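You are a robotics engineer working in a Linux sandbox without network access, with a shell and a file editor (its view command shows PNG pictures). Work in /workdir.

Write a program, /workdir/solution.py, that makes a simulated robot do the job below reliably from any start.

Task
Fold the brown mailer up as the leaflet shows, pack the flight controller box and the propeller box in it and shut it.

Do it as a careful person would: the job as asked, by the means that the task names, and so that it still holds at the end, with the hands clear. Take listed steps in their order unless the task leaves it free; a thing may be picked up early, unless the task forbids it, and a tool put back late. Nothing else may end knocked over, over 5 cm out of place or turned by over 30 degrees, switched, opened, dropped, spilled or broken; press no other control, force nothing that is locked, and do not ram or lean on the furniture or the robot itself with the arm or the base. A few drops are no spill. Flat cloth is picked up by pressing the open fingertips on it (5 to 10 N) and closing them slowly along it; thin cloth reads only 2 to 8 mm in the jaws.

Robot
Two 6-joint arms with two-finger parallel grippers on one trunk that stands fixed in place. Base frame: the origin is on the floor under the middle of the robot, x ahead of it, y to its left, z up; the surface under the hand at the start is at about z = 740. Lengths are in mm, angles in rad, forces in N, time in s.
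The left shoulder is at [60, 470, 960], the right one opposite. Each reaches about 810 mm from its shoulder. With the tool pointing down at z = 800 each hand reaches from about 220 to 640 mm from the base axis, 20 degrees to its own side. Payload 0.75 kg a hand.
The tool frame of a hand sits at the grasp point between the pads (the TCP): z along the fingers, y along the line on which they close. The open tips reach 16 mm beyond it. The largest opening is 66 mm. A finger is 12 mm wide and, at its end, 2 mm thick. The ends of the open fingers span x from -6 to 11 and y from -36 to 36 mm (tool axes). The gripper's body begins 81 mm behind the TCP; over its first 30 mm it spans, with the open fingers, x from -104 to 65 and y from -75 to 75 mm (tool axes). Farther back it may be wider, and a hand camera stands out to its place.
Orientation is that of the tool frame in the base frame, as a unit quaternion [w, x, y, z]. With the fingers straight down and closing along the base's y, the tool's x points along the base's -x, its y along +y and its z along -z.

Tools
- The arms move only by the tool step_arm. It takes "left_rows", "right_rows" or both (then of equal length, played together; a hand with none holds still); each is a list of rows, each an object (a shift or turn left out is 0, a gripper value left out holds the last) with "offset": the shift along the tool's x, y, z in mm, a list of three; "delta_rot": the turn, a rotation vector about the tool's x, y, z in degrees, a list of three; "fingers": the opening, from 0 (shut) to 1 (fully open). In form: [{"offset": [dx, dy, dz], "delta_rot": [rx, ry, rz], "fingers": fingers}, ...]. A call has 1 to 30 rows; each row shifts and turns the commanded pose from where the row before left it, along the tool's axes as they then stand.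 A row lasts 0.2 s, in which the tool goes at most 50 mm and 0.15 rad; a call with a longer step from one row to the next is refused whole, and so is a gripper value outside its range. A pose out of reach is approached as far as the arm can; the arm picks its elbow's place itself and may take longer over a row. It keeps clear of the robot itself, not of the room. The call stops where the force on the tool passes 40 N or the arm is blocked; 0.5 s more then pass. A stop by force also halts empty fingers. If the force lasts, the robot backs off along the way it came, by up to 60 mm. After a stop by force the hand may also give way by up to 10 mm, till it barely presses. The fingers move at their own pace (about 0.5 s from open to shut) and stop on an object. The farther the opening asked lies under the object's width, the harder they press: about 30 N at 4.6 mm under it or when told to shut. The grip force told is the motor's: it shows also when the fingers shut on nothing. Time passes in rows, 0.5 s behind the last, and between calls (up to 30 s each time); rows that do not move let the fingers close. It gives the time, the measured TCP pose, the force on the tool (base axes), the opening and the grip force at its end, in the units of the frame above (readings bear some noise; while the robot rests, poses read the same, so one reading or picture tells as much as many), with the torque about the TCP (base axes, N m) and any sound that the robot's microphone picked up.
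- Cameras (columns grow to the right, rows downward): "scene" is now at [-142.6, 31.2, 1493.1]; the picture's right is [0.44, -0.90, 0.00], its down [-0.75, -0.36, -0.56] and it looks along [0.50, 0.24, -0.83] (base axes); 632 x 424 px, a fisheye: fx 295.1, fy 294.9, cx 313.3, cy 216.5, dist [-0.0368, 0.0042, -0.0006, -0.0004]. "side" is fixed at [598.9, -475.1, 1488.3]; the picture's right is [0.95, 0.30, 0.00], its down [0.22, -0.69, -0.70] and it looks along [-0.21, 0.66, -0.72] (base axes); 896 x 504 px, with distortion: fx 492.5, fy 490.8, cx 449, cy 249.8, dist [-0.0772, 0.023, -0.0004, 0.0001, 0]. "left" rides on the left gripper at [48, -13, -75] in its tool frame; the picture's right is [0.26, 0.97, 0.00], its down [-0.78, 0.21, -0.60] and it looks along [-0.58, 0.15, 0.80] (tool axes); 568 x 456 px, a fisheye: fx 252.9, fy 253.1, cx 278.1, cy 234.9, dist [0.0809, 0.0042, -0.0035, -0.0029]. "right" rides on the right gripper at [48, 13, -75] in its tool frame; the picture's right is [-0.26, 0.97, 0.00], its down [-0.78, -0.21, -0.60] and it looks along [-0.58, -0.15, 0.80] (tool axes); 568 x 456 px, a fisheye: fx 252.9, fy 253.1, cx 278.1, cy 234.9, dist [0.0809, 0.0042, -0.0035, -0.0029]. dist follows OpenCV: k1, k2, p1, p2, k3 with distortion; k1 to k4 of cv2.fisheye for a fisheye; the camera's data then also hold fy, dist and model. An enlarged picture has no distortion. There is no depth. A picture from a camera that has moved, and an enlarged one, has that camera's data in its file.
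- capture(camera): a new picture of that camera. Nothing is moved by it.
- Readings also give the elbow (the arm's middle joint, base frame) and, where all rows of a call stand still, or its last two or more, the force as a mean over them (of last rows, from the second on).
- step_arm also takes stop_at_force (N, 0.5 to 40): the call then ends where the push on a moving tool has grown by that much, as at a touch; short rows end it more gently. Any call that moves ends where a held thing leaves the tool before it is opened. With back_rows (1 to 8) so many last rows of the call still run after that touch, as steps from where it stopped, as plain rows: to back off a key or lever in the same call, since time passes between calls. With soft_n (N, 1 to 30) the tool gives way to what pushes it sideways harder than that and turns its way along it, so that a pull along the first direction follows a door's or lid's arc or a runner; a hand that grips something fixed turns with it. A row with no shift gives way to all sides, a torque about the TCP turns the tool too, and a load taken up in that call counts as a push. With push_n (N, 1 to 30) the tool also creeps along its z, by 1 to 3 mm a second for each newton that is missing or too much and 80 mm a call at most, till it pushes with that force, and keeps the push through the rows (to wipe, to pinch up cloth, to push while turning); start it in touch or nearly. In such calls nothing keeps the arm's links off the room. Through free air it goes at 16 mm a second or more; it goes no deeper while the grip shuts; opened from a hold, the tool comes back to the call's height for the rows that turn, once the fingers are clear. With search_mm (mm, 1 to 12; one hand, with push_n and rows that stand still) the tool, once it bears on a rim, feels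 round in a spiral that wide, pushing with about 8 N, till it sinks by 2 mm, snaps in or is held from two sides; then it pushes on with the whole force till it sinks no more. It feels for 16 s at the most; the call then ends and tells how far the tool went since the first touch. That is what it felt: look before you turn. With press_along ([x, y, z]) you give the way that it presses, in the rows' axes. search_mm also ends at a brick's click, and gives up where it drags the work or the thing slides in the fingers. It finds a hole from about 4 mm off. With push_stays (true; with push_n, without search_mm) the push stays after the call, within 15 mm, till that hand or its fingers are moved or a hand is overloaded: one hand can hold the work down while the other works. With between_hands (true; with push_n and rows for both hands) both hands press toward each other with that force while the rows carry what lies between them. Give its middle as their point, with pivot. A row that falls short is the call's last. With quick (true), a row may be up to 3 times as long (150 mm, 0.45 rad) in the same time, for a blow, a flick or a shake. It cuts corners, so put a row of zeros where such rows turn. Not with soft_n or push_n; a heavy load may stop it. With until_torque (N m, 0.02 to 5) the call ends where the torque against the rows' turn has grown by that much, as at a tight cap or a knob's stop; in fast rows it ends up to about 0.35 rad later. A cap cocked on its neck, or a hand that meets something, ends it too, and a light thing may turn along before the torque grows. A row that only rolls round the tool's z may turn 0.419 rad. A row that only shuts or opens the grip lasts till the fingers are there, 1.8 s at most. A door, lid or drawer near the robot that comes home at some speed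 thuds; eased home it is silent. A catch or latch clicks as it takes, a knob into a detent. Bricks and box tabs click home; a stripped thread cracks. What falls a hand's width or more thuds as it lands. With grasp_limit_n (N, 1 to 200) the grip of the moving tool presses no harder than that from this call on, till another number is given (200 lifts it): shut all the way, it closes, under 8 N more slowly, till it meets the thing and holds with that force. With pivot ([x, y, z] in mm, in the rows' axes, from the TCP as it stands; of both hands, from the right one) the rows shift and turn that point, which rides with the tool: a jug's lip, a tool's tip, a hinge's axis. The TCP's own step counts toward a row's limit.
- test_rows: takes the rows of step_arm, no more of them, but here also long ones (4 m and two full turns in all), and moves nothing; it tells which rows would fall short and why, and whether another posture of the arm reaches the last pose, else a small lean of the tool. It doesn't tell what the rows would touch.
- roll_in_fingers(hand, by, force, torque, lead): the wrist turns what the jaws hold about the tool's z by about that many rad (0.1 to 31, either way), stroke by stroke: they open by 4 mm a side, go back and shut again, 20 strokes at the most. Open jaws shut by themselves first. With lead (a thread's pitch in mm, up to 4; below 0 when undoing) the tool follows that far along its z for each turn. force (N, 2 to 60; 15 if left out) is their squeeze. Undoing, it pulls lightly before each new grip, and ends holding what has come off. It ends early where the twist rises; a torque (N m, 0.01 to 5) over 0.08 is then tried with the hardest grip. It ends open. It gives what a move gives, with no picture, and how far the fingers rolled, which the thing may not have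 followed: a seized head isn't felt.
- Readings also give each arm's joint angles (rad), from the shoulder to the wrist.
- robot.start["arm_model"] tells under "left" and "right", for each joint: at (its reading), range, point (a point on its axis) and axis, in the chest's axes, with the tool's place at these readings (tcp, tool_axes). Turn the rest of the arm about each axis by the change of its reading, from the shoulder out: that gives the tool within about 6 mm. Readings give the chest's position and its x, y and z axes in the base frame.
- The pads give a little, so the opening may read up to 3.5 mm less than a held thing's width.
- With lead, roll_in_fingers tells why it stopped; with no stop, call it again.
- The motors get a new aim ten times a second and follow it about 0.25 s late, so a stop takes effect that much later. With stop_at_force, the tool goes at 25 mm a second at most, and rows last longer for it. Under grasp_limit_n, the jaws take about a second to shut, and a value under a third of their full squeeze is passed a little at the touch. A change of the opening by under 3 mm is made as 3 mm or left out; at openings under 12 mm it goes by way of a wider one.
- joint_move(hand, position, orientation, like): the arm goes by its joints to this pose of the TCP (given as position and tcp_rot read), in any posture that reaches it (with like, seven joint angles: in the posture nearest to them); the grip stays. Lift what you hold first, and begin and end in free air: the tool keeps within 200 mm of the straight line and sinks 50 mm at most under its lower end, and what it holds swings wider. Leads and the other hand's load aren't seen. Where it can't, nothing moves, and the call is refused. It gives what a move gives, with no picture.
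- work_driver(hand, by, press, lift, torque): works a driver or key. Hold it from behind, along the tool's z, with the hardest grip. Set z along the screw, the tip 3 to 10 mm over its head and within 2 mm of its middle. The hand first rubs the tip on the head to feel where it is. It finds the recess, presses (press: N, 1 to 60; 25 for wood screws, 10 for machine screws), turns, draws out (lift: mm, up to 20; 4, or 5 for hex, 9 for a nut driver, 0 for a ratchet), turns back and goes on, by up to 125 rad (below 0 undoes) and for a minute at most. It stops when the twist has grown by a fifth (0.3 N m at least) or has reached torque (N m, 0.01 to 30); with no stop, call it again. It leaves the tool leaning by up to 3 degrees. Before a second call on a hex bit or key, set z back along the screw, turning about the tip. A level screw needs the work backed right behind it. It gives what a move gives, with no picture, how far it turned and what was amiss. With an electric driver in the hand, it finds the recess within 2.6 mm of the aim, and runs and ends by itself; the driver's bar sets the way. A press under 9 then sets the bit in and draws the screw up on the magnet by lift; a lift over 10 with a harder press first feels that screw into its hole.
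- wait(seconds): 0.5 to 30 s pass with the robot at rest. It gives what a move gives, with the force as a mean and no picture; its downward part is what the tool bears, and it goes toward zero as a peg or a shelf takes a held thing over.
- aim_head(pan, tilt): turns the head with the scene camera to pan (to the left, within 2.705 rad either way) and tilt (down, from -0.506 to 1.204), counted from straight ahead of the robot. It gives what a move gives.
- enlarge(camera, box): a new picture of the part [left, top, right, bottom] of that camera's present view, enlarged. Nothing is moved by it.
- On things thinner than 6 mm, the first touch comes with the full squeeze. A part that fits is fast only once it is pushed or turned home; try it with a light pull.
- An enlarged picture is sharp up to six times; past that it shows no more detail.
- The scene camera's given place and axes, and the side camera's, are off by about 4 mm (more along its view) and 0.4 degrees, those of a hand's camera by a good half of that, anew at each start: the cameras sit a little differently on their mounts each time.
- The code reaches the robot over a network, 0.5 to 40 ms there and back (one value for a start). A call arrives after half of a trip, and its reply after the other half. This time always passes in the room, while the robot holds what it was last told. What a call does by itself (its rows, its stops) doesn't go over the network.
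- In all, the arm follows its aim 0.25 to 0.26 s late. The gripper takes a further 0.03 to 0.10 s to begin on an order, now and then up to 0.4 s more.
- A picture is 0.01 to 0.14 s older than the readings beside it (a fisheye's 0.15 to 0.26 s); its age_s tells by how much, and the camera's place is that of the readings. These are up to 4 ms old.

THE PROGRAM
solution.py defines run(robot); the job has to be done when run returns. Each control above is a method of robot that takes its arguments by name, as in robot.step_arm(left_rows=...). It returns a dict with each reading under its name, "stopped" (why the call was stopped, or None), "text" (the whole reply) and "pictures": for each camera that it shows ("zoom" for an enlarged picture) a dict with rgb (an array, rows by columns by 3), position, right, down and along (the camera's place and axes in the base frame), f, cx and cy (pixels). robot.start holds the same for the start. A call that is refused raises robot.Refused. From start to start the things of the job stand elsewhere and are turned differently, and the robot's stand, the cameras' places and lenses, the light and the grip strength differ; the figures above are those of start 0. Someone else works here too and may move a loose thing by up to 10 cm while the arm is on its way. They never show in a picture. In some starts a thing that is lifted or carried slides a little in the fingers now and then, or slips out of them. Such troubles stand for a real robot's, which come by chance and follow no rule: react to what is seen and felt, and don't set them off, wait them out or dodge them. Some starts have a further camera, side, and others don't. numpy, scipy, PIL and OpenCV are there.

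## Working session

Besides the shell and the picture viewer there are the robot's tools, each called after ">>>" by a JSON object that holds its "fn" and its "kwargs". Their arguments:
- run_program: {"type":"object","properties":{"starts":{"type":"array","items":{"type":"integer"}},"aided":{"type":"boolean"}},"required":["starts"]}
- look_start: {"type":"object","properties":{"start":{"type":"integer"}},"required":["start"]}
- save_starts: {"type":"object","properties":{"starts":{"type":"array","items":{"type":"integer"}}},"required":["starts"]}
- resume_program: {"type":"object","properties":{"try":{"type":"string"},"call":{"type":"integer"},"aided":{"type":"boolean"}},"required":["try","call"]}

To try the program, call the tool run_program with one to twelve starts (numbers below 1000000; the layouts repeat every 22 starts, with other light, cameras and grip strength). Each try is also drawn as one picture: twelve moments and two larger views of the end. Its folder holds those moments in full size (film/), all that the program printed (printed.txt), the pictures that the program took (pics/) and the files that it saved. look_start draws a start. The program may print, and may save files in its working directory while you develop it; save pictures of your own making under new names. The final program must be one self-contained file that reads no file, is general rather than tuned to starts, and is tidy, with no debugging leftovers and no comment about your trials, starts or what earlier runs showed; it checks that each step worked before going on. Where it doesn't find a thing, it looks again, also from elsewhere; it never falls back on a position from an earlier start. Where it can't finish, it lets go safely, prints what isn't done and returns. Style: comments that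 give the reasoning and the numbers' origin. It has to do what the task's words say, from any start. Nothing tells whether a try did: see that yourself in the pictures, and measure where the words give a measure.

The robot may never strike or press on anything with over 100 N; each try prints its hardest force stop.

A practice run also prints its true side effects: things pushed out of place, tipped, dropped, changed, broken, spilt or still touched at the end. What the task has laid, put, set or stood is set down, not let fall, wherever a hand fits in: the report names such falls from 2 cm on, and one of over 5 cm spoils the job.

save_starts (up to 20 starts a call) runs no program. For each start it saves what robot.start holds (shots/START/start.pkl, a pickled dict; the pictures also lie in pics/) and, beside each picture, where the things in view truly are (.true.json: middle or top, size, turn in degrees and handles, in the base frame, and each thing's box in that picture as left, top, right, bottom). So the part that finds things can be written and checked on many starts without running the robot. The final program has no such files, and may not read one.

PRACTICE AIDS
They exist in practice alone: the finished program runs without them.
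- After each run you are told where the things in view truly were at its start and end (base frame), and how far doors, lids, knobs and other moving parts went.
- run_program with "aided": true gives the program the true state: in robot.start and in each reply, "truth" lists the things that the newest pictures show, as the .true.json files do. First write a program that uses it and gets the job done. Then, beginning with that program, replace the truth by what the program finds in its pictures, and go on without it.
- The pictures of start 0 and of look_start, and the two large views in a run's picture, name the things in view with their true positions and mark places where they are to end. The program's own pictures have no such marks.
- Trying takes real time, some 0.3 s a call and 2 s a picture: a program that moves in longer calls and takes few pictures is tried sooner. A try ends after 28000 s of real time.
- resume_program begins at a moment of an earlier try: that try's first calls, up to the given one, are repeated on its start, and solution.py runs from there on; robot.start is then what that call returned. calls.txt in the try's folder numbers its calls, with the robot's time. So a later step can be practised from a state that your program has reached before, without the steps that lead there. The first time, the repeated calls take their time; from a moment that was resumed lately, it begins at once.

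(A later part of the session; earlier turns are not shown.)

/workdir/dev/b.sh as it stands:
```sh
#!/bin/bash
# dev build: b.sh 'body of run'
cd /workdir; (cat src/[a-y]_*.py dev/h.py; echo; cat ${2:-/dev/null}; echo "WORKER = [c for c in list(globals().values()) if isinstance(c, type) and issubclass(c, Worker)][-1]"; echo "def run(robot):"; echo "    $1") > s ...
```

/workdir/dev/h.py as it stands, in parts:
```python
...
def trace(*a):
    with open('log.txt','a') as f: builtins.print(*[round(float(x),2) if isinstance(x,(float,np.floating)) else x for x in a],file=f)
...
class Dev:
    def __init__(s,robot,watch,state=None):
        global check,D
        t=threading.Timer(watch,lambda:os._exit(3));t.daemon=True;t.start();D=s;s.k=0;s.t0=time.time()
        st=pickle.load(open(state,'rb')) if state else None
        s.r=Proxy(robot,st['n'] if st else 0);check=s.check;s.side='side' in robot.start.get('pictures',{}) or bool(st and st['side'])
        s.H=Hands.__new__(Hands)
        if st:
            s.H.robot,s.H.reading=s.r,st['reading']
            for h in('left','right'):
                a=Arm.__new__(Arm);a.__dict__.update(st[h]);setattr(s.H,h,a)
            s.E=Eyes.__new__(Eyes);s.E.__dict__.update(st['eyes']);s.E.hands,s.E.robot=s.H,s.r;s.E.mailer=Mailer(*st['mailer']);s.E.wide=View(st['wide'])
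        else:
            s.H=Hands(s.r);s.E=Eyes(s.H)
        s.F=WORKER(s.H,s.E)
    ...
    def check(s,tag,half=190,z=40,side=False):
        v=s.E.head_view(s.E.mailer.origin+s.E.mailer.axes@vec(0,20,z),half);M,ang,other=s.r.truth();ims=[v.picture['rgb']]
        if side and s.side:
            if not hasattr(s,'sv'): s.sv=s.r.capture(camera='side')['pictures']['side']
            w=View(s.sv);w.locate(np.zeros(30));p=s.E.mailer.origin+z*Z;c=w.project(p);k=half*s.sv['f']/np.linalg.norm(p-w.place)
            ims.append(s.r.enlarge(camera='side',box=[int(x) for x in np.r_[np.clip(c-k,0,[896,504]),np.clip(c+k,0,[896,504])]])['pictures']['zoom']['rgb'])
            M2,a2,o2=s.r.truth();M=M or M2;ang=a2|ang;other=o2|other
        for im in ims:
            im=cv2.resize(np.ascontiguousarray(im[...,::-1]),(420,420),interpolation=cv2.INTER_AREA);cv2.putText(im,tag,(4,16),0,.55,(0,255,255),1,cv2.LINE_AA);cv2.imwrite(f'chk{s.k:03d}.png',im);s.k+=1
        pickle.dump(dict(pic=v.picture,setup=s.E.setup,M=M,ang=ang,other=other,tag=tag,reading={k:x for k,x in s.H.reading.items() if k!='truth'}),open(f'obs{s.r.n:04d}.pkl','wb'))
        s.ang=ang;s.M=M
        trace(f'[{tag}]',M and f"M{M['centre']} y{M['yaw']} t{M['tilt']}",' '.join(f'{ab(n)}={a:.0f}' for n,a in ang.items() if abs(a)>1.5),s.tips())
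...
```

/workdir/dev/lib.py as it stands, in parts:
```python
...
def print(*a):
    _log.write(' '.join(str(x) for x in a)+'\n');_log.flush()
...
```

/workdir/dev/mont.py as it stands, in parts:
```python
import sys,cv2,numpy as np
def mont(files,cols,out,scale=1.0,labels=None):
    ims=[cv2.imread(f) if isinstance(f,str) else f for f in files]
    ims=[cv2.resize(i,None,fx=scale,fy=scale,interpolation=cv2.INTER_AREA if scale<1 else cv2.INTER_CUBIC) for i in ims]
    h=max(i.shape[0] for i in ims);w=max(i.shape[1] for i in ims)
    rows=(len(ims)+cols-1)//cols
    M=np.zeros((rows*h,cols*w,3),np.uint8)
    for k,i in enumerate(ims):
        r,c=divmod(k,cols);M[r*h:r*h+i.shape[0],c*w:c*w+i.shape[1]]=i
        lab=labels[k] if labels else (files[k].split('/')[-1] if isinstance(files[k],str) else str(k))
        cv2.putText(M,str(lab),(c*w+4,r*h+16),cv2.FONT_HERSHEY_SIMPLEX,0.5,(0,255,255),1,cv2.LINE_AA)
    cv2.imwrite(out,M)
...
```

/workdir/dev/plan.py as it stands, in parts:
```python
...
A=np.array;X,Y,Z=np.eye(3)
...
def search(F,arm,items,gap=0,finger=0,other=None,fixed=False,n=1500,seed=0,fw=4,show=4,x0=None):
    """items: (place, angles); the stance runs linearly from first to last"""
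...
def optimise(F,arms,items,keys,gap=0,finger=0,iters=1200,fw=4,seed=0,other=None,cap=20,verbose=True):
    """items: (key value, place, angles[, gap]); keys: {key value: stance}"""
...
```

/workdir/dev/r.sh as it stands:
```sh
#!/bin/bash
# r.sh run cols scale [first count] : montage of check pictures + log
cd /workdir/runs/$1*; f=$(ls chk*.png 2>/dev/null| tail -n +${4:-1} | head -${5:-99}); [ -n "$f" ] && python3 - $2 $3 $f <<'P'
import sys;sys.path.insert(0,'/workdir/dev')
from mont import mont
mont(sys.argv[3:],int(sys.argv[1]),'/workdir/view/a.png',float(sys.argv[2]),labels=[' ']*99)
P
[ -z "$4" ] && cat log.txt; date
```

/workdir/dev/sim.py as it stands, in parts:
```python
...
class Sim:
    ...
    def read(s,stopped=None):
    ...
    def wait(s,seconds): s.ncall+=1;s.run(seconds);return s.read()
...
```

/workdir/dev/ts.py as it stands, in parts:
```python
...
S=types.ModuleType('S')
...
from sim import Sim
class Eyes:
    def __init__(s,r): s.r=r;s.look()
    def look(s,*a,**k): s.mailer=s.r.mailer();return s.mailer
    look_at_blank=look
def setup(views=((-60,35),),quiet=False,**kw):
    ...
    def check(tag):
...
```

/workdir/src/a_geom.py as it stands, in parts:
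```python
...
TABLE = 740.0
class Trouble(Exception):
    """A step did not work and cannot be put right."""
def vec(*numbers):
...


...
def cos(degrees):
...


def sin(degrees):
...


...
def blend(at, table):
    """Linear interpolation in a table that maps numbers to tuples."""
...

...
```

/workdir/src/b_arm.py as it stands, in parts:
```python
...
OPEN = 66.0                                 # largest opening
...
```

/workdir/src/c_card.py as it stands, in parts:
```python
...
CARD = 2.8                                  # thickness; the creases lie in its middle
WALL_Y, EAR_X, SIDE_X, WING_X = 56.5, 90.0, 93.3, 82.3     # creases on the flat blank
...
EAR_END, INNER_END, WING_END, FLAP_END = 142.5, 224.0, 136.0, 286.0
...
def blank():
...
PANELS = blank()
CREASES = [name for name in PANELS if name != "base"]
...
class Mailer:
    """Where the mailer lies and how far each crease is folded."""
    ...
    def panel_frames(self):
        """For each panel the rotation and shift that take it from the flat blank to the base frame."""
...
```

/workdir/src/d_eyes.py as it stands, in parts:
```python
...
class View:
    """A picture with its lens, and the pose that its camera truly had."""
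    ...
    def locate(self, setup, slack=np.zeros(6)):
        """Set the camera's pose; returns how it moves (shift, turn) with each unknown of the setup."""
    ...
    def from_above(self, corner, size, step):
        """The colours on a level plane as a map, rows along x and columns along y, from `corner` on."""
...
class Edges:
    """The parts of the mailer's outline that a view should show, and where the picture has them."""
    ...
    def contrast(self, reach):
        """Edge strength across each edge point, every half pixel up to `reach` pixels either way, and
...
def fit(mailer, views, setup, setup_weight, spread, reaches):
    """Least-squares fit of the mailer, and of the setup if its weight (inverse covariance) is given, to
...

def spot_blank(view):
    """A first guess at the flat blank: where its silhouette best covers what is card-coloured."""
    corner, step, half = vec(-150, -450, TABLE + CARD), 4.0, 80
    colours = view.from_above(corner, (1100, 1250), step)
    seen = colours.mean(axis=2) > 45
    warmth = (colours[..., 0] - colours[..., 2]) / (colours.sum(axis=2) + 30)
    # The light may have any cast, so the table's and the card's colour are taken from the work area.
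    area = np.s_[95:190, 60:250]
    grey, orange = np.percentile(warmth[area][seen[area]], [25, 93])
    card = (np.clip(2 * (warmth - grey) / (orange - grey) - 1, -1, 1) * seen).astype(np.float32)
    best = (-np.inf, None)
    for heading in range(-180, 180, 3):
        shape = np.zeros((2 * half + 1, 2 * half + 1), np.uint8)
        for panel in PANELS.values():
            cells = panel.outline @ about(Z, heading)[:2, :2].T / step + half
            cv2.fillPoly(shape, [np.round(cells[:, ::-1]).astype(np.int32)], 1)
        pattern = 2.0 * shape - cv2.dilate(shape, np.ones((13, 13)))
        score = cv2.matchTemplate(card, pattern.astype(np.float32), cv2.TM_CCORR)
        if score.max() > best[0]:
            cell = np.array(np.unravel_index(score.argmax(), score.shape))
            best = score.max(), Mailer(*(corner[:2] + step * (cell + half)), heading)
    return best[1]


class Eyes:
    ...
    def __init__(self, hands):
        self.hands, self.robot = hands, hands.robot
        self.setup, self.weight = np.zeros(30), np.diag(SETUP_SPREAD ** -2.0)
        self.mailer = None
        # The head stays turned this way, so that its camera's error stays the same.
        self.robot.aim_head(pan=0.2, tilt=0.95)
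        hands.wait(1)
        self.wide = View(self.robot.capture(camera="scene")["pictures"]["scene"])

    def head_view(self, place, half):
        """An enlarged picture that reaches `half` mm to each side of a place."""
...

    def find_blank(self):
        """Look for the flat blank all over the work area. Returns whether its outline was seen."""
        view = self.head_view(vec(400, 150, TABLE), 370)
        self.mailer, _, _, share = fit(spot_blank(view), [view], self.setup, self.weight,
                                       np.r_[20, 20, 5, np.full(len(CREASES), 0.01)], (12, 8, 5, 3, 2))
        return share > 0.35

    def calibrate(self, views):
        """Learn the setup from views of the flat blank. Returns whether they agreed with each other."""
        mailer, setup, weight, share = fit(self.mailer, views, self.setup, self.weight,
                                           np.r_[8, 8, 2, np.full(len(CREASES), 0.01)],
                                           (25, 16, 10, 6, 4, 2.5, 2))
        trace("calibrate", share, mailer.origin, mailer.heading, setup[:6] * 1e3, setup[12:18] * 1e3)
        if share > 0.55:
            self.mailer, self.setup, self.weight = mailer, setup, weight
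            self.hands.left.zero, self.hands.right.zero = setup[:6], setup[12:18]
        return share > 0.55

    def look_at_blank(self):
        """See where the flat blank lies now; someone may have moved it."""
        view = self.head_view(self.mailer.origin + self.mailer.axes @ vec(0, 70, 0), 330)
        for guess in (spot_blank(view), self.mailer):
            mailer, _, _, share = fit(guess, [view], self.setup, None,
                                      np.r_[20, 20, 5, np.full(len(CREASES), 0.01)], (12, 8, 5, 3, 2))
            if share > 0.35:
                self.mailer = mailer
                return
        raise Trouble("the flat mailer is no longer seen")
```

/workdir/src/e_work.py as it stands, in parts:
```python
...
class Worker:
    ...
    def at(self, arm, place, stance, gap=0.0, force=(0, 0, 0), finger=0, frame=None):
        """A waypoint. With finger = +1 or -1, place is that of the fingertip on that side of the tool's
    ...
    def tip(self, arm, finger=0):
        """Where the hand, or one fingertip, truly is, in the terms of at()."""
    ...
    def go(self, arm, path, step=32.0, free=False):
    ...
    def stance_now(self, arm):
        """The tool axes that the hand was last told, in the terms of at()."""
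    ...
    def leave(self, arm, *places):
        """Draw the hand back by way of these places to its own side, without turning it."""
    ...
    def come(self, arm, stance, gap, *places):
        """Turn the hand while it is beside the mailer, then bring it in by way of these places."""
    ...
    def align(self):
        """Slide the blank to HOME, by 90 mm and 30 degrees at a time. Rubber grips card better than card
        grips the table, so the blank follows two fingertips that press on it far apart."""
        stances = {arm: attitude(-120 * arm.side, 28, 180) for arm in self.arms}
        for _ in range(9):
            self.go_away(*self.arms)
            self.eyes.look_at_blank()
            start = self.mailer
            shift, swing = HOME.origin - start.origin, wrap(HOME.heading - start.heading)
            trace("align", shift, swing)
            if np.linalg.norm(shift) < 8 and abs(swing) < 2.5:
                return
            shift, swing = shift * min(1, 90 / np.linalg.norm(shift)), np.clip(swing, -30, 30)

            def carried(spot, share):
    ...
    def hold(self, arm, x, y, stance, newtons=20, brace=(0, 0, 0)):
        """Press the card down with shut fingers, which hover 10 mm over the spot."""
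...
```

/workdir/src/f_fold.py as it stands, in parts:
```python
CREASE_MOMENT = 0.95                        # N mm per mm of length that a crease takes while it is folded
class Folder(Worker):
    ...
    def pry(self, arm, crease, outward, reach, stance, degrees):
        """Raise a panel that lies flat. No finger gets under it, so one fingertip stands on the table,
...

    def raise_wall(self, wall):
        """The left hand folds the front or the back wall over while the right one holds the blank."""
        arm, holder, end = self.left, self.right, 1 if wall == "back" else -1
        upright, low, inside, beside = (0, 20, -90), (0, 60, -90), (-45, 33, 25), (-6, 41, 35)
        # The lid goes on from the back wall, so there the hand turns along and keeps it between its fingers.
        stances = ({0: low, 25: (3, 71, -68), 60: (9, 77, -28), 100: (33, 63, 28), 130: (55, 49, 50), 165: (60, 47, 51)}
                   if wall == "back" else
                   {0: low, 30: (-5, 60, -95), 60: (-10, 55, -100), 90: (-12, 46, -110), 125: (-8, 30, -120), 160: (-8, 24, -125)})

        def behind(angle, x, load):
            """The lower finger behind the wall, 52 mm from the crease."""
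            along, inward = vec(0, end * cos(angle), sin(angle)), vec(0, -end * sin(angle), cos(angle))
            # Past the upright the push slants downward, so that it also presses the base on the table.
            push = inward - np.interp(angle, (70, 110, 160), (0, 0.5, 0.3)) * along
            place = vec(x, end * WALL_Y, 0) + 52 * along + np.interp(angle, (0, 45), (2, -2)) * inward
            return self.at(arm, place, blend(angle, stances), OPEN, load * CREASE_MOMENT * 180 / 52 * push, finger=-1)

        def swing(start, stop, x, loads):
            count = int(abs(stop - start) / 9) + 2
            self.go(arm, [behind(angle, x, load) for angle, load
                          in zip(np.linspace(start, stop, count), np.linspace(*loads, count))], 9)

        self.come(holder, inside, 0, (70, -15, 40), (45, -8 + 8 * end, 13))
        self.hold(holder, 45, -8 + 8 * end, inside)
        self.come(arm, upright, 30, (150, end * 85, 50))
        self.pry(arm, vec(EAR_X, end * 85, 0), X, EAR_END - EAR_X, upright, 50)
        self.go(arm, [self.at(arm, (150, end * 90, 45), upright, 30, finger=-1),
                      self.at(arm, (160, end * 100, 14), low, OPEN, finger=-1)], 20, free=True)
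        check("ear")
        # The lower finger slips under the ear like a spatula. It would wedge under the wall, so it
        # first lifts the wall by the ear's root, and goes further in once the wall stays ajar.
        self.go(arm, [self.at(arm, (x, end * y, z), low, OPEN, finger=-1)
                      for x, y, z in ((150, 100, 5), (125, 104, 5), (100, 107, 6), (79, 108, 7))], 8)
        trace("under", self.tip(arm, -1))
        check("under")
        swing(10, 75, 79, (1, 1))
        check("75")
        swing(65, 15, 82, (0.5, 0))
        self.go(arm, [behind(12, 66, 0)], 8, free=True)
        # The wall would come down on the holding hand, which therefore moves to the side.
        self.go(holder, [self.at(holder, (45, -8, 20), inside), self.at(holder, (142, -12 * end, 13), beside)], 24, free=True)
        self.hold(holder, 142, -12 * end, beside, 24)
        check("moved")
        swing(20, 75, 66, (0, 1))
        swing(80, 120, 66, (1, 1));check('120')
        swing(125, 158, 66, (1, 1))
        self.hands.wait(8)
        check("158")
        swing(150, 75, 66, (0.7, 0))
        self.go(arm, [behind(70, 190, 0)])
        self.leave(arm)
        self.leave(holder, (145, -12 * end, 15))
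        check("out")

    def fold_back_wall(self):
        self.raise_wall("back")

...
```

```bash
cd /workdir/dev; cat > p3.py <<'E'
from plan import *
r,H,F=setup(pose=(372,90,-90))
L,R=H.left,H.right
for wall,spot,ang in (('back',(20,-18),lambda a:{'back':a}),('front',(20,8),lambda a:{'back':80,'front':a})):
  for a in (105,115,125):
    print(wall,a)
    search(F,R,[(A([*spot,3]),ang(a)),(A([*spot,13]),ang(a))],fixed=True,n=500,show=2)
E
timeout 500 python3 p3.py
```

```text
back 105
  score 26.2 [-80.  35.   3.] 
  score 26.2 [-76.  38. -33.] 
      [-80.  35.   3.] jm 0.59 body 29 finger 8.2 [ 1.25  1.01  1.08 -0.71  0.87  0.04]
      [-80.  35.   3.] jm 0.65 body 26 finger 16.4 [ 1.25  0.99  1.09 -0.7   0.88  0.03]
back 115
  score 26.2 [-91.  36.  54.] 
  score 19.9 [ -93.   43. -144.] 
      [-91.  36.  54.] jm 0.33 body 25 finger 6.8 [ 1.27  1.1   0.91 -0.7   1.06 -0.91]
      [-91.  36.  54.] jm 0.39 body 25 finger 14.9 [ 1.27  1.07  0.92 -0.7   1.07 -0.92]
back 125
  score 13.1 [-86.  42.  55.] 
  score 12.7 [-71.  45.  60.] 
      [-86.  42.  55.] jm 0.44 body 13 finger 5.7 [ 1.3   1.06  1.04 -0.88  0.96 -0.74]
      [-86.  42.  55.] jm 0.51 body 12 finger 13.1 [ 1.3   1.04  1.05 -0.87  0.97 -0.75]
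front 105
  score 18.1 [-51.  15.  94.] 
  score 17.9 [ -72.   16. -179.] 
      [-51.  15.  94.] jm 0.38 body 17 finger 3.3 [ 1.07  1.08  0.82 -0.12  1.01 -2.09]
      [-51.  15.  94.] jm 0.43 body 19 finger 8.2 [ 1.07  1.06  0.82 -0.11  1.02 -2.09]
front 115
  score 9.7 [-40.  10.  89.] 
  score 8.5 [-30.  14.  96.] 
      [-40.  10.  89.] jm 0.10 body 9 finger 1.4 [ 1.05  1.17  0.62 -0.03  1.19 -2.06]
      [-40.  10.  89.] jm 0.15 body 11 finger 5.4 [ 1.05  1.15  0.62 -0.03  1.2  -2.06]
front 125
  score 1.0 [-6. 12. 87.] 
  score -2.3 [-11.  14.  15.] 
      [-6. 12. 87.] jm 0.20 body 1 finger -0.8 [ 1.    1.14  0.69  0.1   1.13 -2.12]
      [-6. 12. 87.] jm 0.25 body 3 finger 3.0 [ 1.    1.12  0.69  0.1   1.14 -2.12]
```

```bash
cd /workdir; mkdir -p bak; cp -r src bak/src_2345; python3 - <<'E'
import re
s=open('src/f_fold.py').read()
a=s.index('    def raise_wall(self, wall):'); b=s.index('    def fold_back_wall')
new='''    def raise_wall(self, wall):
        """The left hand folds the front or the back wall over while the right one holds the blank."""
        arm, holder, end = self.left, self.right, 1 if wall == "back" else -1
        upright, low = (0, 20, -90), (0, 60, -90)
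        if wall == "back":
            # The lid goes on from this wall, so the hand turns along and keeps it between its fingers.
            stances = {0: low, 25: (3, 71, -68), 60: (9, 77, -28), 100: (33, 63, 28), 130: (55, 49, 50), 165: (60, 47, 51)}
            holding, way_in = (-80, 38, 45), [(170, -60, 70), (50, -55, 45), (20, -18, 13)]
        else:
            stances = {0: low, 30: (-5, 60, -95), 60: (-10, 55, -100), 90: (-12, 46, -110), 125: (-8, 30, -120), 160: (-8, 24, -125)}
            holding, way_in = (-35, 14, 92), [(170, -10, 100), (30, 4, 85), (20, 8, 13)]

        def behind(angle, x, load):
            """The lower finger behind the wall. Past the upright it also slides toward the crease, so that
            its friction presses the blank on the table; from about 105 degrees on that alone holds it."""
            along, inward = vec(0, end * cos(angle), sin(angle)), vec(0, -end * sin(angle), cos(angle))
            radius, slant = blend(angle, {75: (54, 0), 105: (49, 0.8), 135: (44, 0.7), 160: (42, 0.3)})
            place = vec(x, end * WALL_Y, 0) + radius * along + np.interp(angle, (0, 45), (2, -2)) * inward
            push = load * CREASE_MOMENT * 180 / radius * (inward - slant * along)
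            return self.at(arm, place, blend(angle, stances), OPEN, push, finger=-1)

        def swing(start, stop, x, loads):
            count = int(abs(stop - start) / 9) + 2
            self.go(arm, [behind(angle, x, load) for angle, load
                          in zip(np.linspace(start, stop, count), np.linspace(*loads, count))], 9)

        self.come(holder, holding, 0, *way_in)
        self.hold(holder, *way_in[-1][:2], holding)
        self.come(arm, upright, 30, (150, end * 85, 50))
        self.pry(arm, vec(EAR_X, end * 85, 0), X, EAR_END - EAR_X, upright, 50)
        self.go(arm, [self.at(arm, (150, end * 90, 45), upright, 30, finger=-1),
                      self.at(arm, (160, end * 100, 14), low, OPEN, finger=-1)], 20, free=True)
        check("ear")
        # The lower finger slips under the ear like a spatula. It would wedge under the wall, so it
        # first lifts the wall by the ear's root, and goes further in once the wall stays ajar.
        self.go(arm, [self.at(arm, (x, end * y, z), low, OPEN, finger=-1)
                      for x, y, z in ((150, 100, 5), (125, 104, 5), (100, 107, 6), (76, 108, 7))], 8)
        trace("under", self.tip(arm, -1))
        swing(10, 75, 79, (1, 1))
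        check("75")
        swing(65, 15, 82, (0.5, 0))
        self.go(arm, [behind(12, 66, 0)], 8, free=True)
        swing(20, 112, 66, (0.6, 1))
        check("112")
        self.leave(holder, *way_in[::-1])
        check("alone")
        swing(116, 135, 66, (1, 1));check('135')
        swing(140, 158, 66, (1, 1))
        self.hands.wait(8)
        check("158")
        swing(150, 75, 66, (0.7, 0))
        self.go(arm, [behind(70, 190, 0)])
        self.leave(arm)
        check("out")
        self.eyes.look({wall: 88, f"left {wall} ear": 12})

'''
open('src/f_fold.py','w').write(s[:a]+new+s[b:])

s=open('src/d_eyes.py').read()
a=s.index('def spot_blank(view):'); b=s.index('class Eyes:')
new='''MAP_CORNER, MAP_SIZE, MAP_STEP = vec(-150, -450, TABLE + CARD), (1150, 1250), 4.0


def warmth_map(view):
    """How orange the table looks from above, whatever the brightness, and where it is in sight."""
    colours = view.from_above(MAP_CORNER, MAP_SIZE, MAP_STEP)
    return (colours[..., 0] - colours[..., 2]) / (colours.sum(axis=2) + 30), colours.mean(axis=2) > 45


def spot(mailer, view, shades, headings):
    """A first guess at the mailer's place: where its silhouette best covers what is card-coloured."""
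    (warmth, seen), (grey, orange), half = warmth_map(view), shades, 80
    card = (np.clip(2 * (warmth - grey) / (orange - grey) - 1, -1, 1) * seen).astype(np.float32)
    best = (-np.inf, None)
    for heading in headings:
        shape = np.zeros((2 * half + 1, 2 * half + 1), np.uint8)
        for corners in Mailer(*mailer.origin[:2], heading, mailer.angles).corners().values():
            rays = corners - view.place
            cells = (view.place + rays * (MAP_CORNER[2] - view.place[2]) / rays[:, 2:] - mailer.origin) / MAP_STEP + half
            cv2.fillPoly(shape, [np.round(cells[:, 1::-1]).astype(np.int32)], 1)
        pattern = 2.0 * shape - cv2.dilate(shape, np.ones((13, 13)))
        score = cv2.matchTemplate(card, pattern.astype(np.float32), cv2.TM_CCORR)
        if score.max() > best[0]:
            cell = np.array(np.unravel_index(score.argmax(), score.shape))
            best = score.max(), Mailer(*(MAP_CORNER[:2] + MAP_STEP * (cell + half)), heading, mailer.angles)
    return best[1]


def scan(mailer, view, crease, angles):
    """Of these angles of one crease, the one at which the picture best shows the edges that go with it."""
    scores = []
    for angle in angles:
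        edges = Edges(Mailer(*mailer.origin[:2], mailer.heading, mailer.angles | {crease: angle}), view)
        _, strength, dark = edges.contrast(2)
        scores.append(np.sum((np.minimum(strength.max(axis=1), 30) - 12) * ~dark.any(axis=1)))
    return angles[int(np.argmax(scores))]


'''
s=s[:a].rstrip()+'\n\n\n'+new+s[b:]
a=s.index('    def find_blank(self):'); b=s.index('    def calibrate')
s=s[:a]+'''    def find_blank(self):
        """Look for the flat blank all over the work area. Returns whether its outline was seen."""
        view = self.head_view(vec(400, 150, TABLE), 370)
        # The light may have any cast, so the table's and the card's colour are taken from the work area.
        warmth, seen = (image[95:190, 60:250] for image in warmth_map(view))
        self.shades = np.percentile(warmth[seen], [25, 93])
        guess = spot(Mailer(370, 150, 0), view, self.shades, range(-180, 180, 3))
        self.mailer, _, _, share = fit(guess, [view], self.setup, self.weight,
                                       np.r_[20, 20, 5, np.full(len(CREASES), 0.01)], (12, 8, 5, 3, 2))
        return share > 0.35

'''+s[b:]
a=s.index('    def look_at_blank(self):')
s=s[:a]+'''    def look(self, expected=None):
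        """See where the mailer lies now, for it may have slid or been moved, and how far the creases
        that have just been worked on are from the angles expected of them."""
        expected = expected or {}
        known = self.mailer
        guess = Mailer(*known.origin[:2], known.heading, known.angles | expected)
        flat = known.angles["back"] == 0
        view = self.head_view(known.origin + known.axes @ (vec(0, 70, 0) if flat else vec(0, 20, 60)), 320 if flat else 250)
        self.mailer, share = self.match(guess, view, expected)
        trace("look", share, self.mailer.origin[:2], self.mailer.heading, {c: round(a) for c, a in self.mailer.angles.items() if a})
        if share < 0.35:
            raise Trouble("the mailer is no longer seen")

    def match(self, guess, view, loose):
        spread = np.r_[20, 20, 5, [15 if c in loose else 4 if guess.angles[c] else 1e-6 for c in CREASES]]
        placed = spot(guess, view, self.shades, guess.heading + np.arange(-45, 46, 3))
        results = []
        for mailer in (guess, placed):
            rough = fit(mailer, [view], self.setup, None, np.r_[20, 20, 5, np.full(len(CREASES), 1e-6)], (12, 8, 5))[0]
            mailer = Mailer(*rough.origin[:2], rough.heading, guess.angles)
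            for crease in loose:
                mailer.angles[crease] = scan(mailer, view, crease, np.arange(0.5, 125, 4))
            mailer, _, _, share = fit(mailer, [view], self.setup, None, spread, (5, 3, 2))
            mailer.angles = {c: a if guess.angles[c] else 0.0 for c, a in mailer.angles.items()}
            results.append((mailer, share))
        return max(results, key=lambda result: result[1])
'''
s=s.replace("        self.mailer = None\n","        self.mailer = self.shades = None\n")
open('src/d_eyes.py','w').write(s)
s=open('src/c_card.py').read()
s=s.rstrip()+'''

    def corners(self):
        """Each panel's outline in the base frame."""
        return {name: np.c_[PANELS[name].outline, np.full(len(PANELS[name].outline), CARD / 2)] @ rotation.T + shift
                for name, (rotation, shift) in self.panel_frames().items()}
'''
open('src/c_card.py','w').write(s)
s=open('src/e_work.py').read().replace('look_at_blank','look');open('src/e_work.py','w').write(s)
s=open('dev/h.py').read()
s=s.replace("s.E.wide=View(st['wide'])","""s.E.wide=View(st['wide'])
            if 'shades' not in st['eyes']:
                s.E.wide.locate(s.E.setup);w,k=(im[95:190,60:250] for im in warmth_map(s.E.wide));s.E.shades=np.percentile(w[k],[25,93]);s.E.mailer.angles=dict.fromkeys(CREASES,0.)""")
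s=s.replace("pickle.dump(dict(pic=v.picture,setup=s.E.setup,","pickle.dump(dict(pic=v.picture,setup=s.E.setup,shades=s.E.shades,est=(*s.E.mailer.origin[:2],s.E.mailer.heading,s.E.mailer.angles),")
open('dev/h.py','w').write(s)
E
cat > dev/vt.py <<'E'
"""offline test of Eyes.match on an obs file: vt.py file 'dict(expected)'"""
from ts import *
import pickle,cv2
S.trace=print
def load(fn):
    o=pickle.load(open(fn,'rb'));v=S.View(o['pic']);v.locate(o['setup']);E=S.Eyes.__new__(S.Eyes);E.setup=o['setup']
    if 'shades' in o: E.shades=o['shades']
    else: w,k=(im[95:190,60:250] for im in S.warmth_map(v));E.shades=np.percentile(w[k],[10,80])
    return o,v,E
def draw(v,M,k=1.):
    im=np.ascontiguousarray(v.picture['rgb'][...,::-1]).copy();im=cv2.resize(im,None,fx=k,fy=k);e=S.Edges(M,v);off,f=e.search(2)
    for p,ok,c in zip(e.pixels,f,e.on_card): cv2.circle(im,tuple(int(x*16) for x in (p+.5)*k-.5),20,((0,200,0) if not c else (255,100,0)) if ok else (0,0,255),-1,cv2.LINE_AA,4)
    return im
if __name__=='__main__':
    o,v,E=load(sys.argv[1]);ex=eval(sys.argv[2]);t=time.time()
    g=S.Mailer(*(o['est'][:3] if 'est' in o else (372,97,-90)),(o['est'][3] if 'est' in o else {})|ex)
    M,sh=E.match(g,v,ex);print(o['tag'],round(time.time()-t,1),'s share',round(sh,2),M.origin,round(M.heading,1),{c:round(a) for c,a in M.angles.items() if a});print('truth',o['M'] and (o['M']['centre'],o['M']['yaw']),{c:round(a) for c,a in o['ang'].items() if abs(a)>1})
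    cv2.imwrite('/workdir/view/b.png',draw(v,M))
E
cd dev; ls ../runs/027_start7/obs* ../runs/026_start7/obs*| tr '\n' ' '; python3 vt.py ../runs/027_start7/obs0110.pkl "{'back':88,'left back ear':12}"; python3 vt.py ../runs/026_start7/obs0087.pkl "{'back':88,'lid':1,'left back ear':12}"
```

```text
../runs/026_start7/obs0071.pkl ../runs/026_start7/obs0073.pkl ../runs/026_start7/obs0077.pkl ../runs/026_start7/obs0080.pkl ../runs/026_start7/obs0083.pkl ../runs/026_start7/obs0085.pkl ../runs/026_start7/obs0087.pkl ../runs/027_start7/obs0056.pkl ../runs/027_start7/obs0058.pkl ../runs/027_start7/obs0060.pkl ../runs/027_start7/obs0066.pkl ../runs/027_start7/obs0069.pkl ../runs/027_start7/obs0072.pkl ../runs/027_start7/obs0077.pkl ../runs/027_start7/obs0089.pkl ../runs/027_start7/obs0091.pkl ../runs/027_start7/obs0093.pkl ../runs/027_start7/obs0099.pkl ../runs/027_start7/obs0102.pkl ../runs/027_start7/obs0105.pkl ../runs/027_start7/obs0110.pkl out 1.0 s share 0.76 [366.3  70.8 740. ] -78.0 {'back': 23, 'left back ear': 33}
truth ([367.0, 64.0, 742.0], -78.0) {'left back ear': 33}
rest 1.3 s share 0.73 [372.1  97.6 740. ] -88.2 {'back': 77, 'lid': -11, 'left back ear': 12}
truth ([372.0, 91.0, 741.0], -88.0) {'left back ear': 5, 'front': 1, 'back': 76, 'lid': -10, 'left top': 1, 'right back ear': -1}
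```

```bash
cd /workdir; dev/b.sh "Dev(robot,900,'/workdir/runs/025_start7/st_align.pkl').do('fold_back_wall','fold_front_wall')"
```

```text
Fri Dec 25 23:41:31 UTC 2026
```

>>> {"fn": "resume_program", "kwargs": {"try": "025_start7", "call": 44, "aided": true}}

```text
start 7: the program ran to its end; ended at 154 s after 38 calls; force stops 0; side effects: mailer is still touched; picture: runs/028_start7/film.png
truly, at the start (base frame, mm): brown mailer middle [339.0, 153.0, 741.0], turned -92.0 degrees; flight controller box middle [507.0, -133.0, 749.0], turned 0.0 degrees; brown mailer inside top [343.0, 153.0, 743.0], turned -92.0 degrees; propeller box middle [360.0, 479.0, 749.0], turned 1.0 degrees; brown mailer right wall top middle [333.0, -7.0, 741.0], turned to 0.0 degrees (shut 90.0, open 0.0); brown mailer right inner wall middle [331.0, -41.0, 741.0], turned to 0.0 degrees (shut 90.0, open 0.0); brown mailer right outer wall middle [334.0, 28.0, 741.0], turned to -0.0 degrees (shut 90.0, open 0.0); brown mailer left inner wall middle [347.0, 347.0, 741.0], turned to 0.0 degrees (shut 90.0, open 0.0); brown mailer right back ear middle [421.0, 35.0, 741.0], turned to 0.0 degrees (shut 90.0, open 0.0); brown mailer left wall top middle [346.0, 313.0, 741.0], turned to 0.0 degrees (shut 90.0, open 0.0); brown mailer right front ear middle [248.0, 42.0, 741.0], turned to -0.0 degrees (shut 90.0, open 0.0); brown mailer left outer wall middle [344.0, 278.0, 741.0], turned to -0.0 degrees (shut 90.0, open 0.0); brown mailer left back ear middle [431.0, 264.0, 741.0], turned to 0.0 degrees (shut 90.0, open 0.0); brown mailer right lid wing middle [510.0, 41.0, 741.0], turned to 0.0 degrees (shut 90.0, open 0.0); brown mailer left front ear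 middle [257.0, 272.0, 741.0], turned to -0.0 degrees (shut 90.0, open 0.0); brown mailer back wall middle [427.0, 150.0, 741.0], turned to -0.0 degrees (shut 90.0, open 0.0)
truly, at the end (base frame, mm): brown mailer middle [315.0, 52.0, 741.0], turned -77.0 degrees; flight controller box middle [507.0, -133.0, 749.0], turned 0.0 degrees; brown mailer inside top [319.0, 53.0, 743.0], turned -77.0 degrees; propeller box middle [360.0, 479.0, 749.0], turned 1.0 degrees; brown mailer back wall middle [393.0, 70.0, 763.0], turned to 43.9 degrees (shut 90.0, open 0.0); brown mailer left front ear middle [205.0, 145.0, 742.0], turned to 0.0 degrees (shut 90.0, open 0.0); brown mailer front wall middle [230.0, 33.0, 742.0], turned to 0.6 degrees (shut 90.0, open 0.0); brown mailer right outer wall middle [343.0, -70.0, 742.0], turned to 0.3 degrees (shut 90.0, open 0.0); brown mailer left wall top middle [280.0, 208.0, 742.0], turned to 0.5 degrees (shut 90.0, open 0.0); brown mailer left inner wall middle [272.0, 242.0, 742.0], turned to -0.0 degrees (shut 90.0, open 0.0); brown mailer left outer wall middle [288.0, 174.0, 742.0], turned to 0.2 degrees (shut 90.0, open 0.0); brown mailer right back ear middle [417.0, -42.0, 762.0], turned to 0.1 degrees (shut 90.0, open 0.0); brown mailer right front ear middle [256.0, -79.0, 742.0], turned to 0.7 degrees (shut 90.0, open 0.0); brown mailer right wall top middle [351.0, -104.0, 742.0], turned to 0.7 degrees (shut 90.0, open 0.0); brown mailer lid middle [453.0, 84.0, 824.0], turned to 0.8 degrees (shut 90.0, open 0.0); brown mailer left back ear middle [365.0, 182.0, 763.0], turned to 2.8 degrees (shut 90.0, open 0.0)
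truly, parts that move: brown mailer right wall top turns from 90 (shut) to 0 (open) degrees: 0 at the start, 0 to 1.1 on the way, 0.7 at the end; brown mailer right inner wall turns from 90 (shut) to 0 (open) degrees: 0 at the start, 0 to 0 on the way, -0 at the end; brown mailer right outer wall turns from 90 (shut) to 0 (open) degrees: -0 at the start, -0 to 0.4 on the way, 0.3 at the end; brown mailer left inner wall turns from 90 (shut) to 0 (open) degrees: 0 at the start, 0 to 0 on the way, -0 at the end; brown mailer right back ear turns from 90 (shut) to 0 (open) degrees: 0 at the start, 0 to 0.1 on the way, 0.1 at the end; brown mailer left wall top turns from 90 (shut) to 0 (open) degrees: 0 at the start, 0 to 0.6 on the way, 0.5 at the end; brown mailer right front ear turns from 90 (shut) to 0 (open) degrees: -0 at the start, -0 to 0.7 on the way, 0.7 at the end; brown mailer left outer wall turns from 90 (shut) to 0 (open) degrees: -0 at the start, -0.1 to 0.2 on the way, 0.2 at the end
```

```bash
cd /workdir; dev/r.sh 028 4 0.8
```

```text
hold [ 20.  -21.    1.5]
edge 0.47 [140.8  85.4   2.8]
[ear] M[376.0, 92.0, 741.0] y-90.0 t0 LBE=15  | l [141 100 41] e[0 0 0] F[-2 1 1] g66 | r [ 21 -21  2] e[ 1 -0 0] F[-3 2 23] g0
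under [ 90.6 113.3   3.7]
[75] M[376.0, 91.0, 741.0] y-90.0 t0 LBE=21 back=71  | l [91 48 63] e[ 7 6 -2] F[ 3 4 -4] g66 | r [ 21 -21  2] e[ 1 -0 0] F[ 1 2 23] g0
[112] M[374.0, 93.0, 741.0] y-89.0 t0 LBE=17 back=98  | l [86 25 51] e[-1 10 4] F[-1 5 6] g66 | r [ 20 -23  2] e[ 0 -2 0] F[ 0 -1 25] g0
[alone] M[340.0, 80.0, 743.0] y-78.0 t1 LBE=8 LW=4 back=64  | l [84 12 44] e[-2 -3 -3] F[0 0 1] g66 | r [234  2 121] e[0 0 0] F[-3 2 -2] g0
[135] M[329.0, 73.0, 741.0] y-78.0 t0 LBE=-3 LW=4 back=63 lid=2  | l [94 5 30] e[ 2 -1 -5] F[ 2 -4 3] g66 | r [234  1 120] e[ 0 -0 -0] F[-3 1 -2] g0
[158] M[322.0, 67.0, 741.0] y-77.0 t0 LBE=-4 LW=3 back=60 lid=2  | l [96 -2 18] e[ 3 -0 -3] F[ 2 -1 3] g66 | r [235  1 121] e[ 1 -1 0] F[-3 0 -1] g0
[out] M[316.0, 53.0, 742.0] y-77.0 t0 LBE=3  | l [232 -1 121] e[0 0 0] F[ 1 4 -3] g66 | r [235  1 121] e[ 1 -1 1] F[-1 0 -2] g0
look 0.64 [314.7  59. ] -77.04 {'back': 46, 'left back ear': 6}
== stage fold_back_wall call 75 t138 real 86
hold [21.4  2.6  1.3]
Traceback (most recent call last):
  File "solution.py", line 236, in move
    count = max(self.rows_needed(arm, goal, step) for arm, goal in goals.items())
  File "solution.py", line 236, in <genexpr>
    count = max(self.rows_needed(arm, goal, step) for arm, goal in goals.items())
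                ~~~~~~~~~~~~~~~~^^^^^^^^^^^^^^^^^
  File "solution.py", line 257, in rows_needed
    poses = [arm.chain(q)[:2] for q in [arm.q] + arm.way_to(goal, shares)]
                                                 ~~~~~~~~~~^^^^^^^^^^^^^^
  File "solution.py", line 206, in way_to
    raise Trouble(f"the {self.name} hand cannot reach {np.round(pose.place)}")
<run_path>.Trouble: the left hand cannot reach [202. 171. 756.]

[ERR] M[315.0, 52.0, 741.0] y-77.0 t0 back=44 LBE=3  | l [159 -74 58] e[0 0 0] F[ 2 -1 2] g30 | r [22 2 1] e[ 0 -0 0] F[-4 3 17] g0
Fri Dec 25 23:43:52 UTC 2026
```

View /workdir/view/a.png

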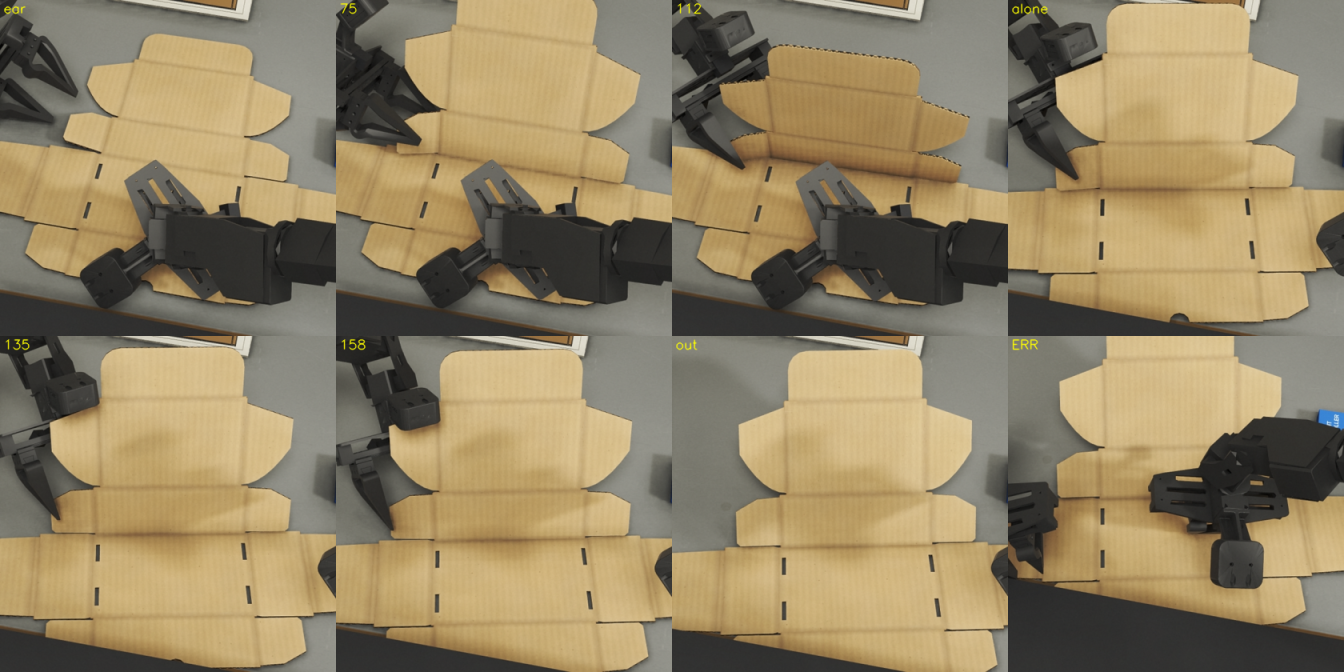

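```bash
cd /workdir/dev; cat > p3.py <<'E'
from plan import *
r,H,F=setup(pose=(372,90,-90))
L,R=H.left,H.right
for spot in ((20,-108),(50,-108),(75,-105),(78,-80)):
    print('back',spot)
    search(F,R,[(A([*spot,3]),{'back':a}) for a in (135,145,155)],fixed=True,n=400,show=2)
for spot,b in (((20,22),70),((50,22),70),((70,25),75),((80,30),85)):
    print('front',spot,b)
    search(F,R,[(A([*spot,3]),{'back':b,'front':a}) for a in (130,145,157)],fixed=True,n=400,show=2)
E
timeout 550 python3 p3.py
```

```text
back (20, -108)
  score 1.9 [-31.  56. -68.] 
  score 1.1 [-28.  56. -64.] 
      [-31.  56. -68.] jm 0.28 body 2 finger 1.4 [ 1.29  0.8   1.84 -2.69  0.51 -2.74]
      [-31.  56. -68.] jm 0.28 body 2 finger 1.4 [ 1.29  0.8   1.84 -2.69  0.51 -2.74]
      [-31.  56. -68.] jm 0.28 body 2 finger 1.4 [ 1.29  0.8   1.84 -2.69  0.51 -2.74]
back (50, -108)
  score 8.9 [-29.  52. -61.] 
  score 3.9 [-25.  49. -82.] 
      [-29.  52. -61.] jm 0.22 body 8 finger 4.1 [ 1.25  0.73  1.94 -2.78  0.45 -2.8 ]
      [-29.  52. -61.] jm 0.22 body 8 finger 4.1 [ 1.25  0.73  1.94 -2.78  0.45 -2.8 ]
      [-29.  52. -61.] jm 0.22 body 8 finger 4.1 [ 1.25  0.73  1.94 -2.78  0.45 -2.8 ]
back (75, -105)
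  score 16.7 [-17.  48. -53.] 
  score 15.8 [-29.  46. -59.] 
      [-17.  48. -53.] jm 0.16 body 16 finger 3.8 [ 1.12  0.67  2.    2.84  0.37 -2.33]
      [-17.  48. -53.] jm 0.16 body 18 finger 3.8 [ 1.12  0.67  2.    2.84  0.37 -2.33]
      [-17.  48. -53.] jm 0.16 body 17 finger 3.8 [ 1.12  0.67  2.    2.84  0.37 -2.33]
back (78, -80)
  score 12.2 [-48.  47.   4.] 
  score 5.6 [ -51.   47. -145.] 
      [-48.  47.   4.] jm 0.32 body 12 finger 3.4 [ 1.28  0.71  1.89 -2.01  0.44  1.53]
      [-48.  47.   4.] jm 0.32 body 12 finger 3.4 [ 1.28  0.71  1.89 -2.01  0.44  1.53]
      [-48.  47.   4.] jm 0.32 body 12 finger 2.0 [ 1.28  0.71  1.89 -2.01  0.44  1.53]
front (20, 22) 70
  score 12.9 [-37.  12.  94.] 
  score 12.7 [-36.  12.  95.] 
      [-37.  12.  94.] jm 0.12 body 12 finger 5.6 [ 1.02  1.16  0.64 -0.02  1.13 -2.17]
      [-37.  12.  94.] jm 0.12 body 12 finger 2.1 [ 1.02  1.16  0.64 -0.02  1.13 -2.17]
      [-37.  12.  94.] jm 0.12 body 12 finger 2.3 [ 1.02  1.16  0.64 -0.02  1.13 -2.17]
front (50, 22) 70
  score 12.5 [-48.   8.  85.] 
  score 12.4 [-19.   5.  49.] 
      [-48.   8.  85.] jm 0.31 body 12 finger 4.8 [ 1.    1.1   0.76 -0.04  1.16 -2.04]
      [-48.   8.  85.] jm 0.31 body 12 finger 2.0 [ 1.    1.1   0.76 -0.04  1.16 -2.04]
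      [-48.   8.  85.] jm 0.31 body 12 finger 2.3 [ 1.    1.1   0.76 -0.04  1.16 -2.04]
front (70, 25) 75
  score 12.1 [ -1.  40. -21.] 
  score 11.5 [-36.   9.  51.] 
      [ -1.  40. -21.] jm 0.40 body 12 finger 5.1 [ 0.81  0.85  1.47  1.07  0.52 -1.27]
      [ -1.  40. -21.] jm 0.40 body 12 finger 2.2 [ 0.81  0.85  1.47  1.07  0.52 -1.27]
      [ -1.  40. -21.] jm 0.40 body 12 finger 3.0 [ 0.81  0.85  1.47  1.07  0.52 -1.27]
front (80, 30) 85
  score 19.7 [-12.  32.  77.] 
  score 15.5 [-11.  44. -11.] 
      [-12.  32.  77.] jm 0.32 body 19 finger 8.3 [ 0.85  0.81  1.47  0.67  0.44 -2.61]
      [-12.  32.  77.] jm 0.32 body 19 finger 3.8 [ 0.85  0.81  1.47  0.67  0.44 -2.61]
      [-12.  32.  77.] jm 0.32 body 19 finger 3.9 [ 0.85  0.81  1.47  0.67  0.44 -2.61]
```

```bash
cd /workdir/dev; cat > p3.py <<'E'
from plan import *
r,H,F=setup(pose=(372,90,-90))
L,R=H.left,H.right
it=[(0,A([235,0,120]),{}),(0,A([60,-30,45]),{}),(0,A([25,-15,3]),{'back':95}),(0,A([25,-15,13]),{'back':60}),(0,A([76,-95,13]),{'back':60})]+[(0,A([76,-95,3]),{'back':a}) for a in (135,145,157)]+[(0,A([150,-95,40]),{'back':100})]
optimise(F,[R],it,{0:(-48,47,4)},iters=300)
it=[(0,A([235,0,120]),{'back':92}),(0,A([170,-25,100]),{'back':92}),(0,A([40,-20,90]),{'back':92}),(0,A([25,-20,30]),{'back':92}),(0,A([25,22,13]),{'back':72})]+[(0,A([25,22,3]),{'back':72,'front':a}) for a in (135,145,157)]
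optimise(F,[R],it,{0:(-40,12,90)},iters=300)
E
timeout 550 python3 p3.py
```

```text
cost 3.13 {0: (-43, 38, -7)}
   0 [235   0 120] [-43  38  -7] | r jm-0.01 b30 f30 q3 0.1 q5 -0.7
   0 [ 60 -30  45] [-43  38  -7] | r jm0.13 b67 f44 q3 -0.8 q5 0.5
   0 [ 25 -15   3] [-43  38  -7] | r jm0.15 b25 f7 q3 -0.8 q5 0.4
   0 [ 25 -15  13] [-43  38  -7] | r jm0.16 b35 f13 q3 -0.7 q5 0.4
   0 [ 76 -95  13] [-43  38  -7] | r jm0.14 b10 f13 q3 -1.5 q5 1.2
   0 [ 76 -95   3] [-43  38  -7] | r jm0.14 b10 f6 q3 -1.6 q5 1.3
   0 [ 76 -95   3] [-43  38  -7] | r jm0.14 b2 f6 q3 -1.6 q5 1.3
   0 [ 76 -95   3] [-43  38  -7] | r jm0.14 b10 f-1 q3 -1.6 q5 1.3
   0 [150 -95  40] [-43  38  -7] | r jm0.12 b10 f30 q3 -1.9 q5 1.6
cost 0.41 {0: (-48, 12, 94)}
   0 [235   0 120] [-48  12  94] | r jm0.63 b99 f86 q3 -0.0 q5 -2.4
   0 [170 -25 100] [-48  12  94] | r jm0.71 b66 f69 q3 -0.1 q5 -2.2
   0 [ 40 -20  90] [-48  12  94] | r jm0.68 b17 f52 q3 -0.1 q5 -2.1
   0 [ 25 -20  30] [-48  12  94] | r jm0.61 b20 f52 q3 -0.1 q5 -2.1
   0 [25 22 13] [-48  12  94] | r jm0.25 b14 f25 q3 -0.1 q5 -2.2
   0 [25 22  3] [-48  12  94] | r jm0.20 b12 f3 q3 -0.1 q5 -2.2
   0 [25 22  3] [-48  12  94] | r jm0.20 b12 f1 q3 -0.1 q5 -2.2
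   0 [25 22  3] [-48  12  94] | r jm0.20 b12 f2 q3 -0.1 q5 -2.2
```

```bash
cd /workdir; python3 - <<'E'
s=open('src/f_fold.py').read()
a=s.index('    def raise_wall(self, wall):'); b=s.index('    def fold_back_wall')
new='''    def raise_wall(self, wall):
        """The left hand folds the front or the back wall over while the right one holds the blank.
        One fingertip keeps the blank from turning only if it stands roughly in line with the push."""
        arm, holder, end = self.left, self.right, 1 if wall == "back" else -1
        upright, low = (0, 20, -90), (0, 60, -90)
        if wall == "back":
            # The lid goes on from this wall, so the hand turns along and keeps it between its fingers.
            stances = {0: low, 25: (3, 71, -68), 60: (9, 77, -28), 100: (33, 63, 28), 130: (55, 49, 50), 165: (60, 47, 51)}
            holding, way_in = (-80, 38, 45), [(170, -60, 70), (50, -55, 45), (20, -18, 13)]
        else:
            stances = {0: low, 30: (-5, 60, -95), 60: (-10, 55, -100), 90: (-12, 46, -110), 125: (-8, 30, -120), 160: (-8, 24, -125)}
            holding, way_in = (-48, 12, 94), [(170, -25, 100), (40, -20, 90), (25, -20, 25), (25, 22, 13)]

        def behind(angle, x, load):
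            """The lower finger behind the wall, 52 mm from the crease."""
            along, inward = vec(0, end * cos(angle), sin(angle)), vec(0, -end * sin(angle), cos(angle))
            place = vec(x, end * WALL_Y, 0) + 52 * along + np.interp(angle, (0, 45), (2, -2)) * inward
            return self.at(arm, place, blend(angle, stances), OPEN, load * CREASE_MOMENT * 180 / 52 * inward, finger=-1)

        def swing(start, stop, x, loads):
            count = int(abs(stop - start) / 9) + 2
            self.go(arm, [behind(angle, x, load) for angle, load
                          in zip(np.linspace(start, stop, count), np.linspace(*loads, count))], 9)

        self.come(holder, holding, 0, *way_in)
        self.hold(holder, *way_in[-1][:2], holding)
        self.come(arm, upright, 30, (150, end * 85, 50))
        self.pry(arm, vec(EAR_X, end * 85, 0), X, EAR_END - EAR_X, upright, 50)
        self.go(arm, [self.at(arm, (150, end * 90, 45), upright, 30, finger=-1),
                      self.at(arm, (160, end * 100, 14), low, OPEN, finger=-1)], 20, free=True)
        check("ear")
        # The lower finger slips under the ear like a spatula. It would wedge under the wall, so it
        # first lifts the wall by the ear's root, and goes further in once the wall stays ajar.
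        self.go(arm, [self.at(arm, (x, end * y, z), low, OPEN, finger=-1)
                      for x, y, z in ((150, 100, 5), (125, 104, 5), (100, 107, 6), (76, 108, 7))], 8)
        trace("under", self.tip(arm, -1))
        swing(10, 75, 79, (1, 1))
        check("75")
        swing(65, 15, 82, (0.5, 0))
        self.go(arm, [behind(12, 66, 0)], 8, free=True)
        if wall == "back":
            # The lid would come down on the holding hand, which moves to the flat front wall. It can do so
            # only once the crease is worked in, or the base would rise instead of the wall.
            swing(20, 105, 66, (0.6, 1))
            swing(95, 35, 66, (0.7, 0))
            self.go(arm, [behind(30, 66, 0)], 8, free=True)
            aside = (-45, 48, 0)
            self.go(holder, [self.at(holder, way_in[-1], holding), self.at(holder, (76, -97, 13), aside)], 16, free=True)
            self.hold(holder, 76, -97, aside)
            way_in = [(170, -60, 70)]
            check("moved")
        swing(35, 100, 66, (0, 1));check('100')
        swing(105, 130, 66, (1, 1));check('130')
        swing(135, 158, 66, (1, 1))
        check("158")
        self.hands.wait(8)
        swing(150, 75, 66, (0.7, 0))
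        self.go(arm, [behind(70, 190, 0)])
        self.leave(arm)
        self.go(holder, [self.at(holder, self.tip(holder) + 12 * Z, self.stance_now(holder))]
                + [self.at(holder, place, holding) for place in way_in[::-1]], 20)
        self.leave(holder)
        check("out")
        self.eyes.look({wall: 88, f"left {wall} ear": 12})

'''
open('src/f_fold.py','w').write(s[:a]+new+s[b:])
E
dev/b.sh "Dev(robot,900,'/workdir/runs/025_start7/st_align.pkl').do('fold_back_wall','fold_front_wall')"
```

```text
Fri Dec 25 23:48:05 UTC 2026
```

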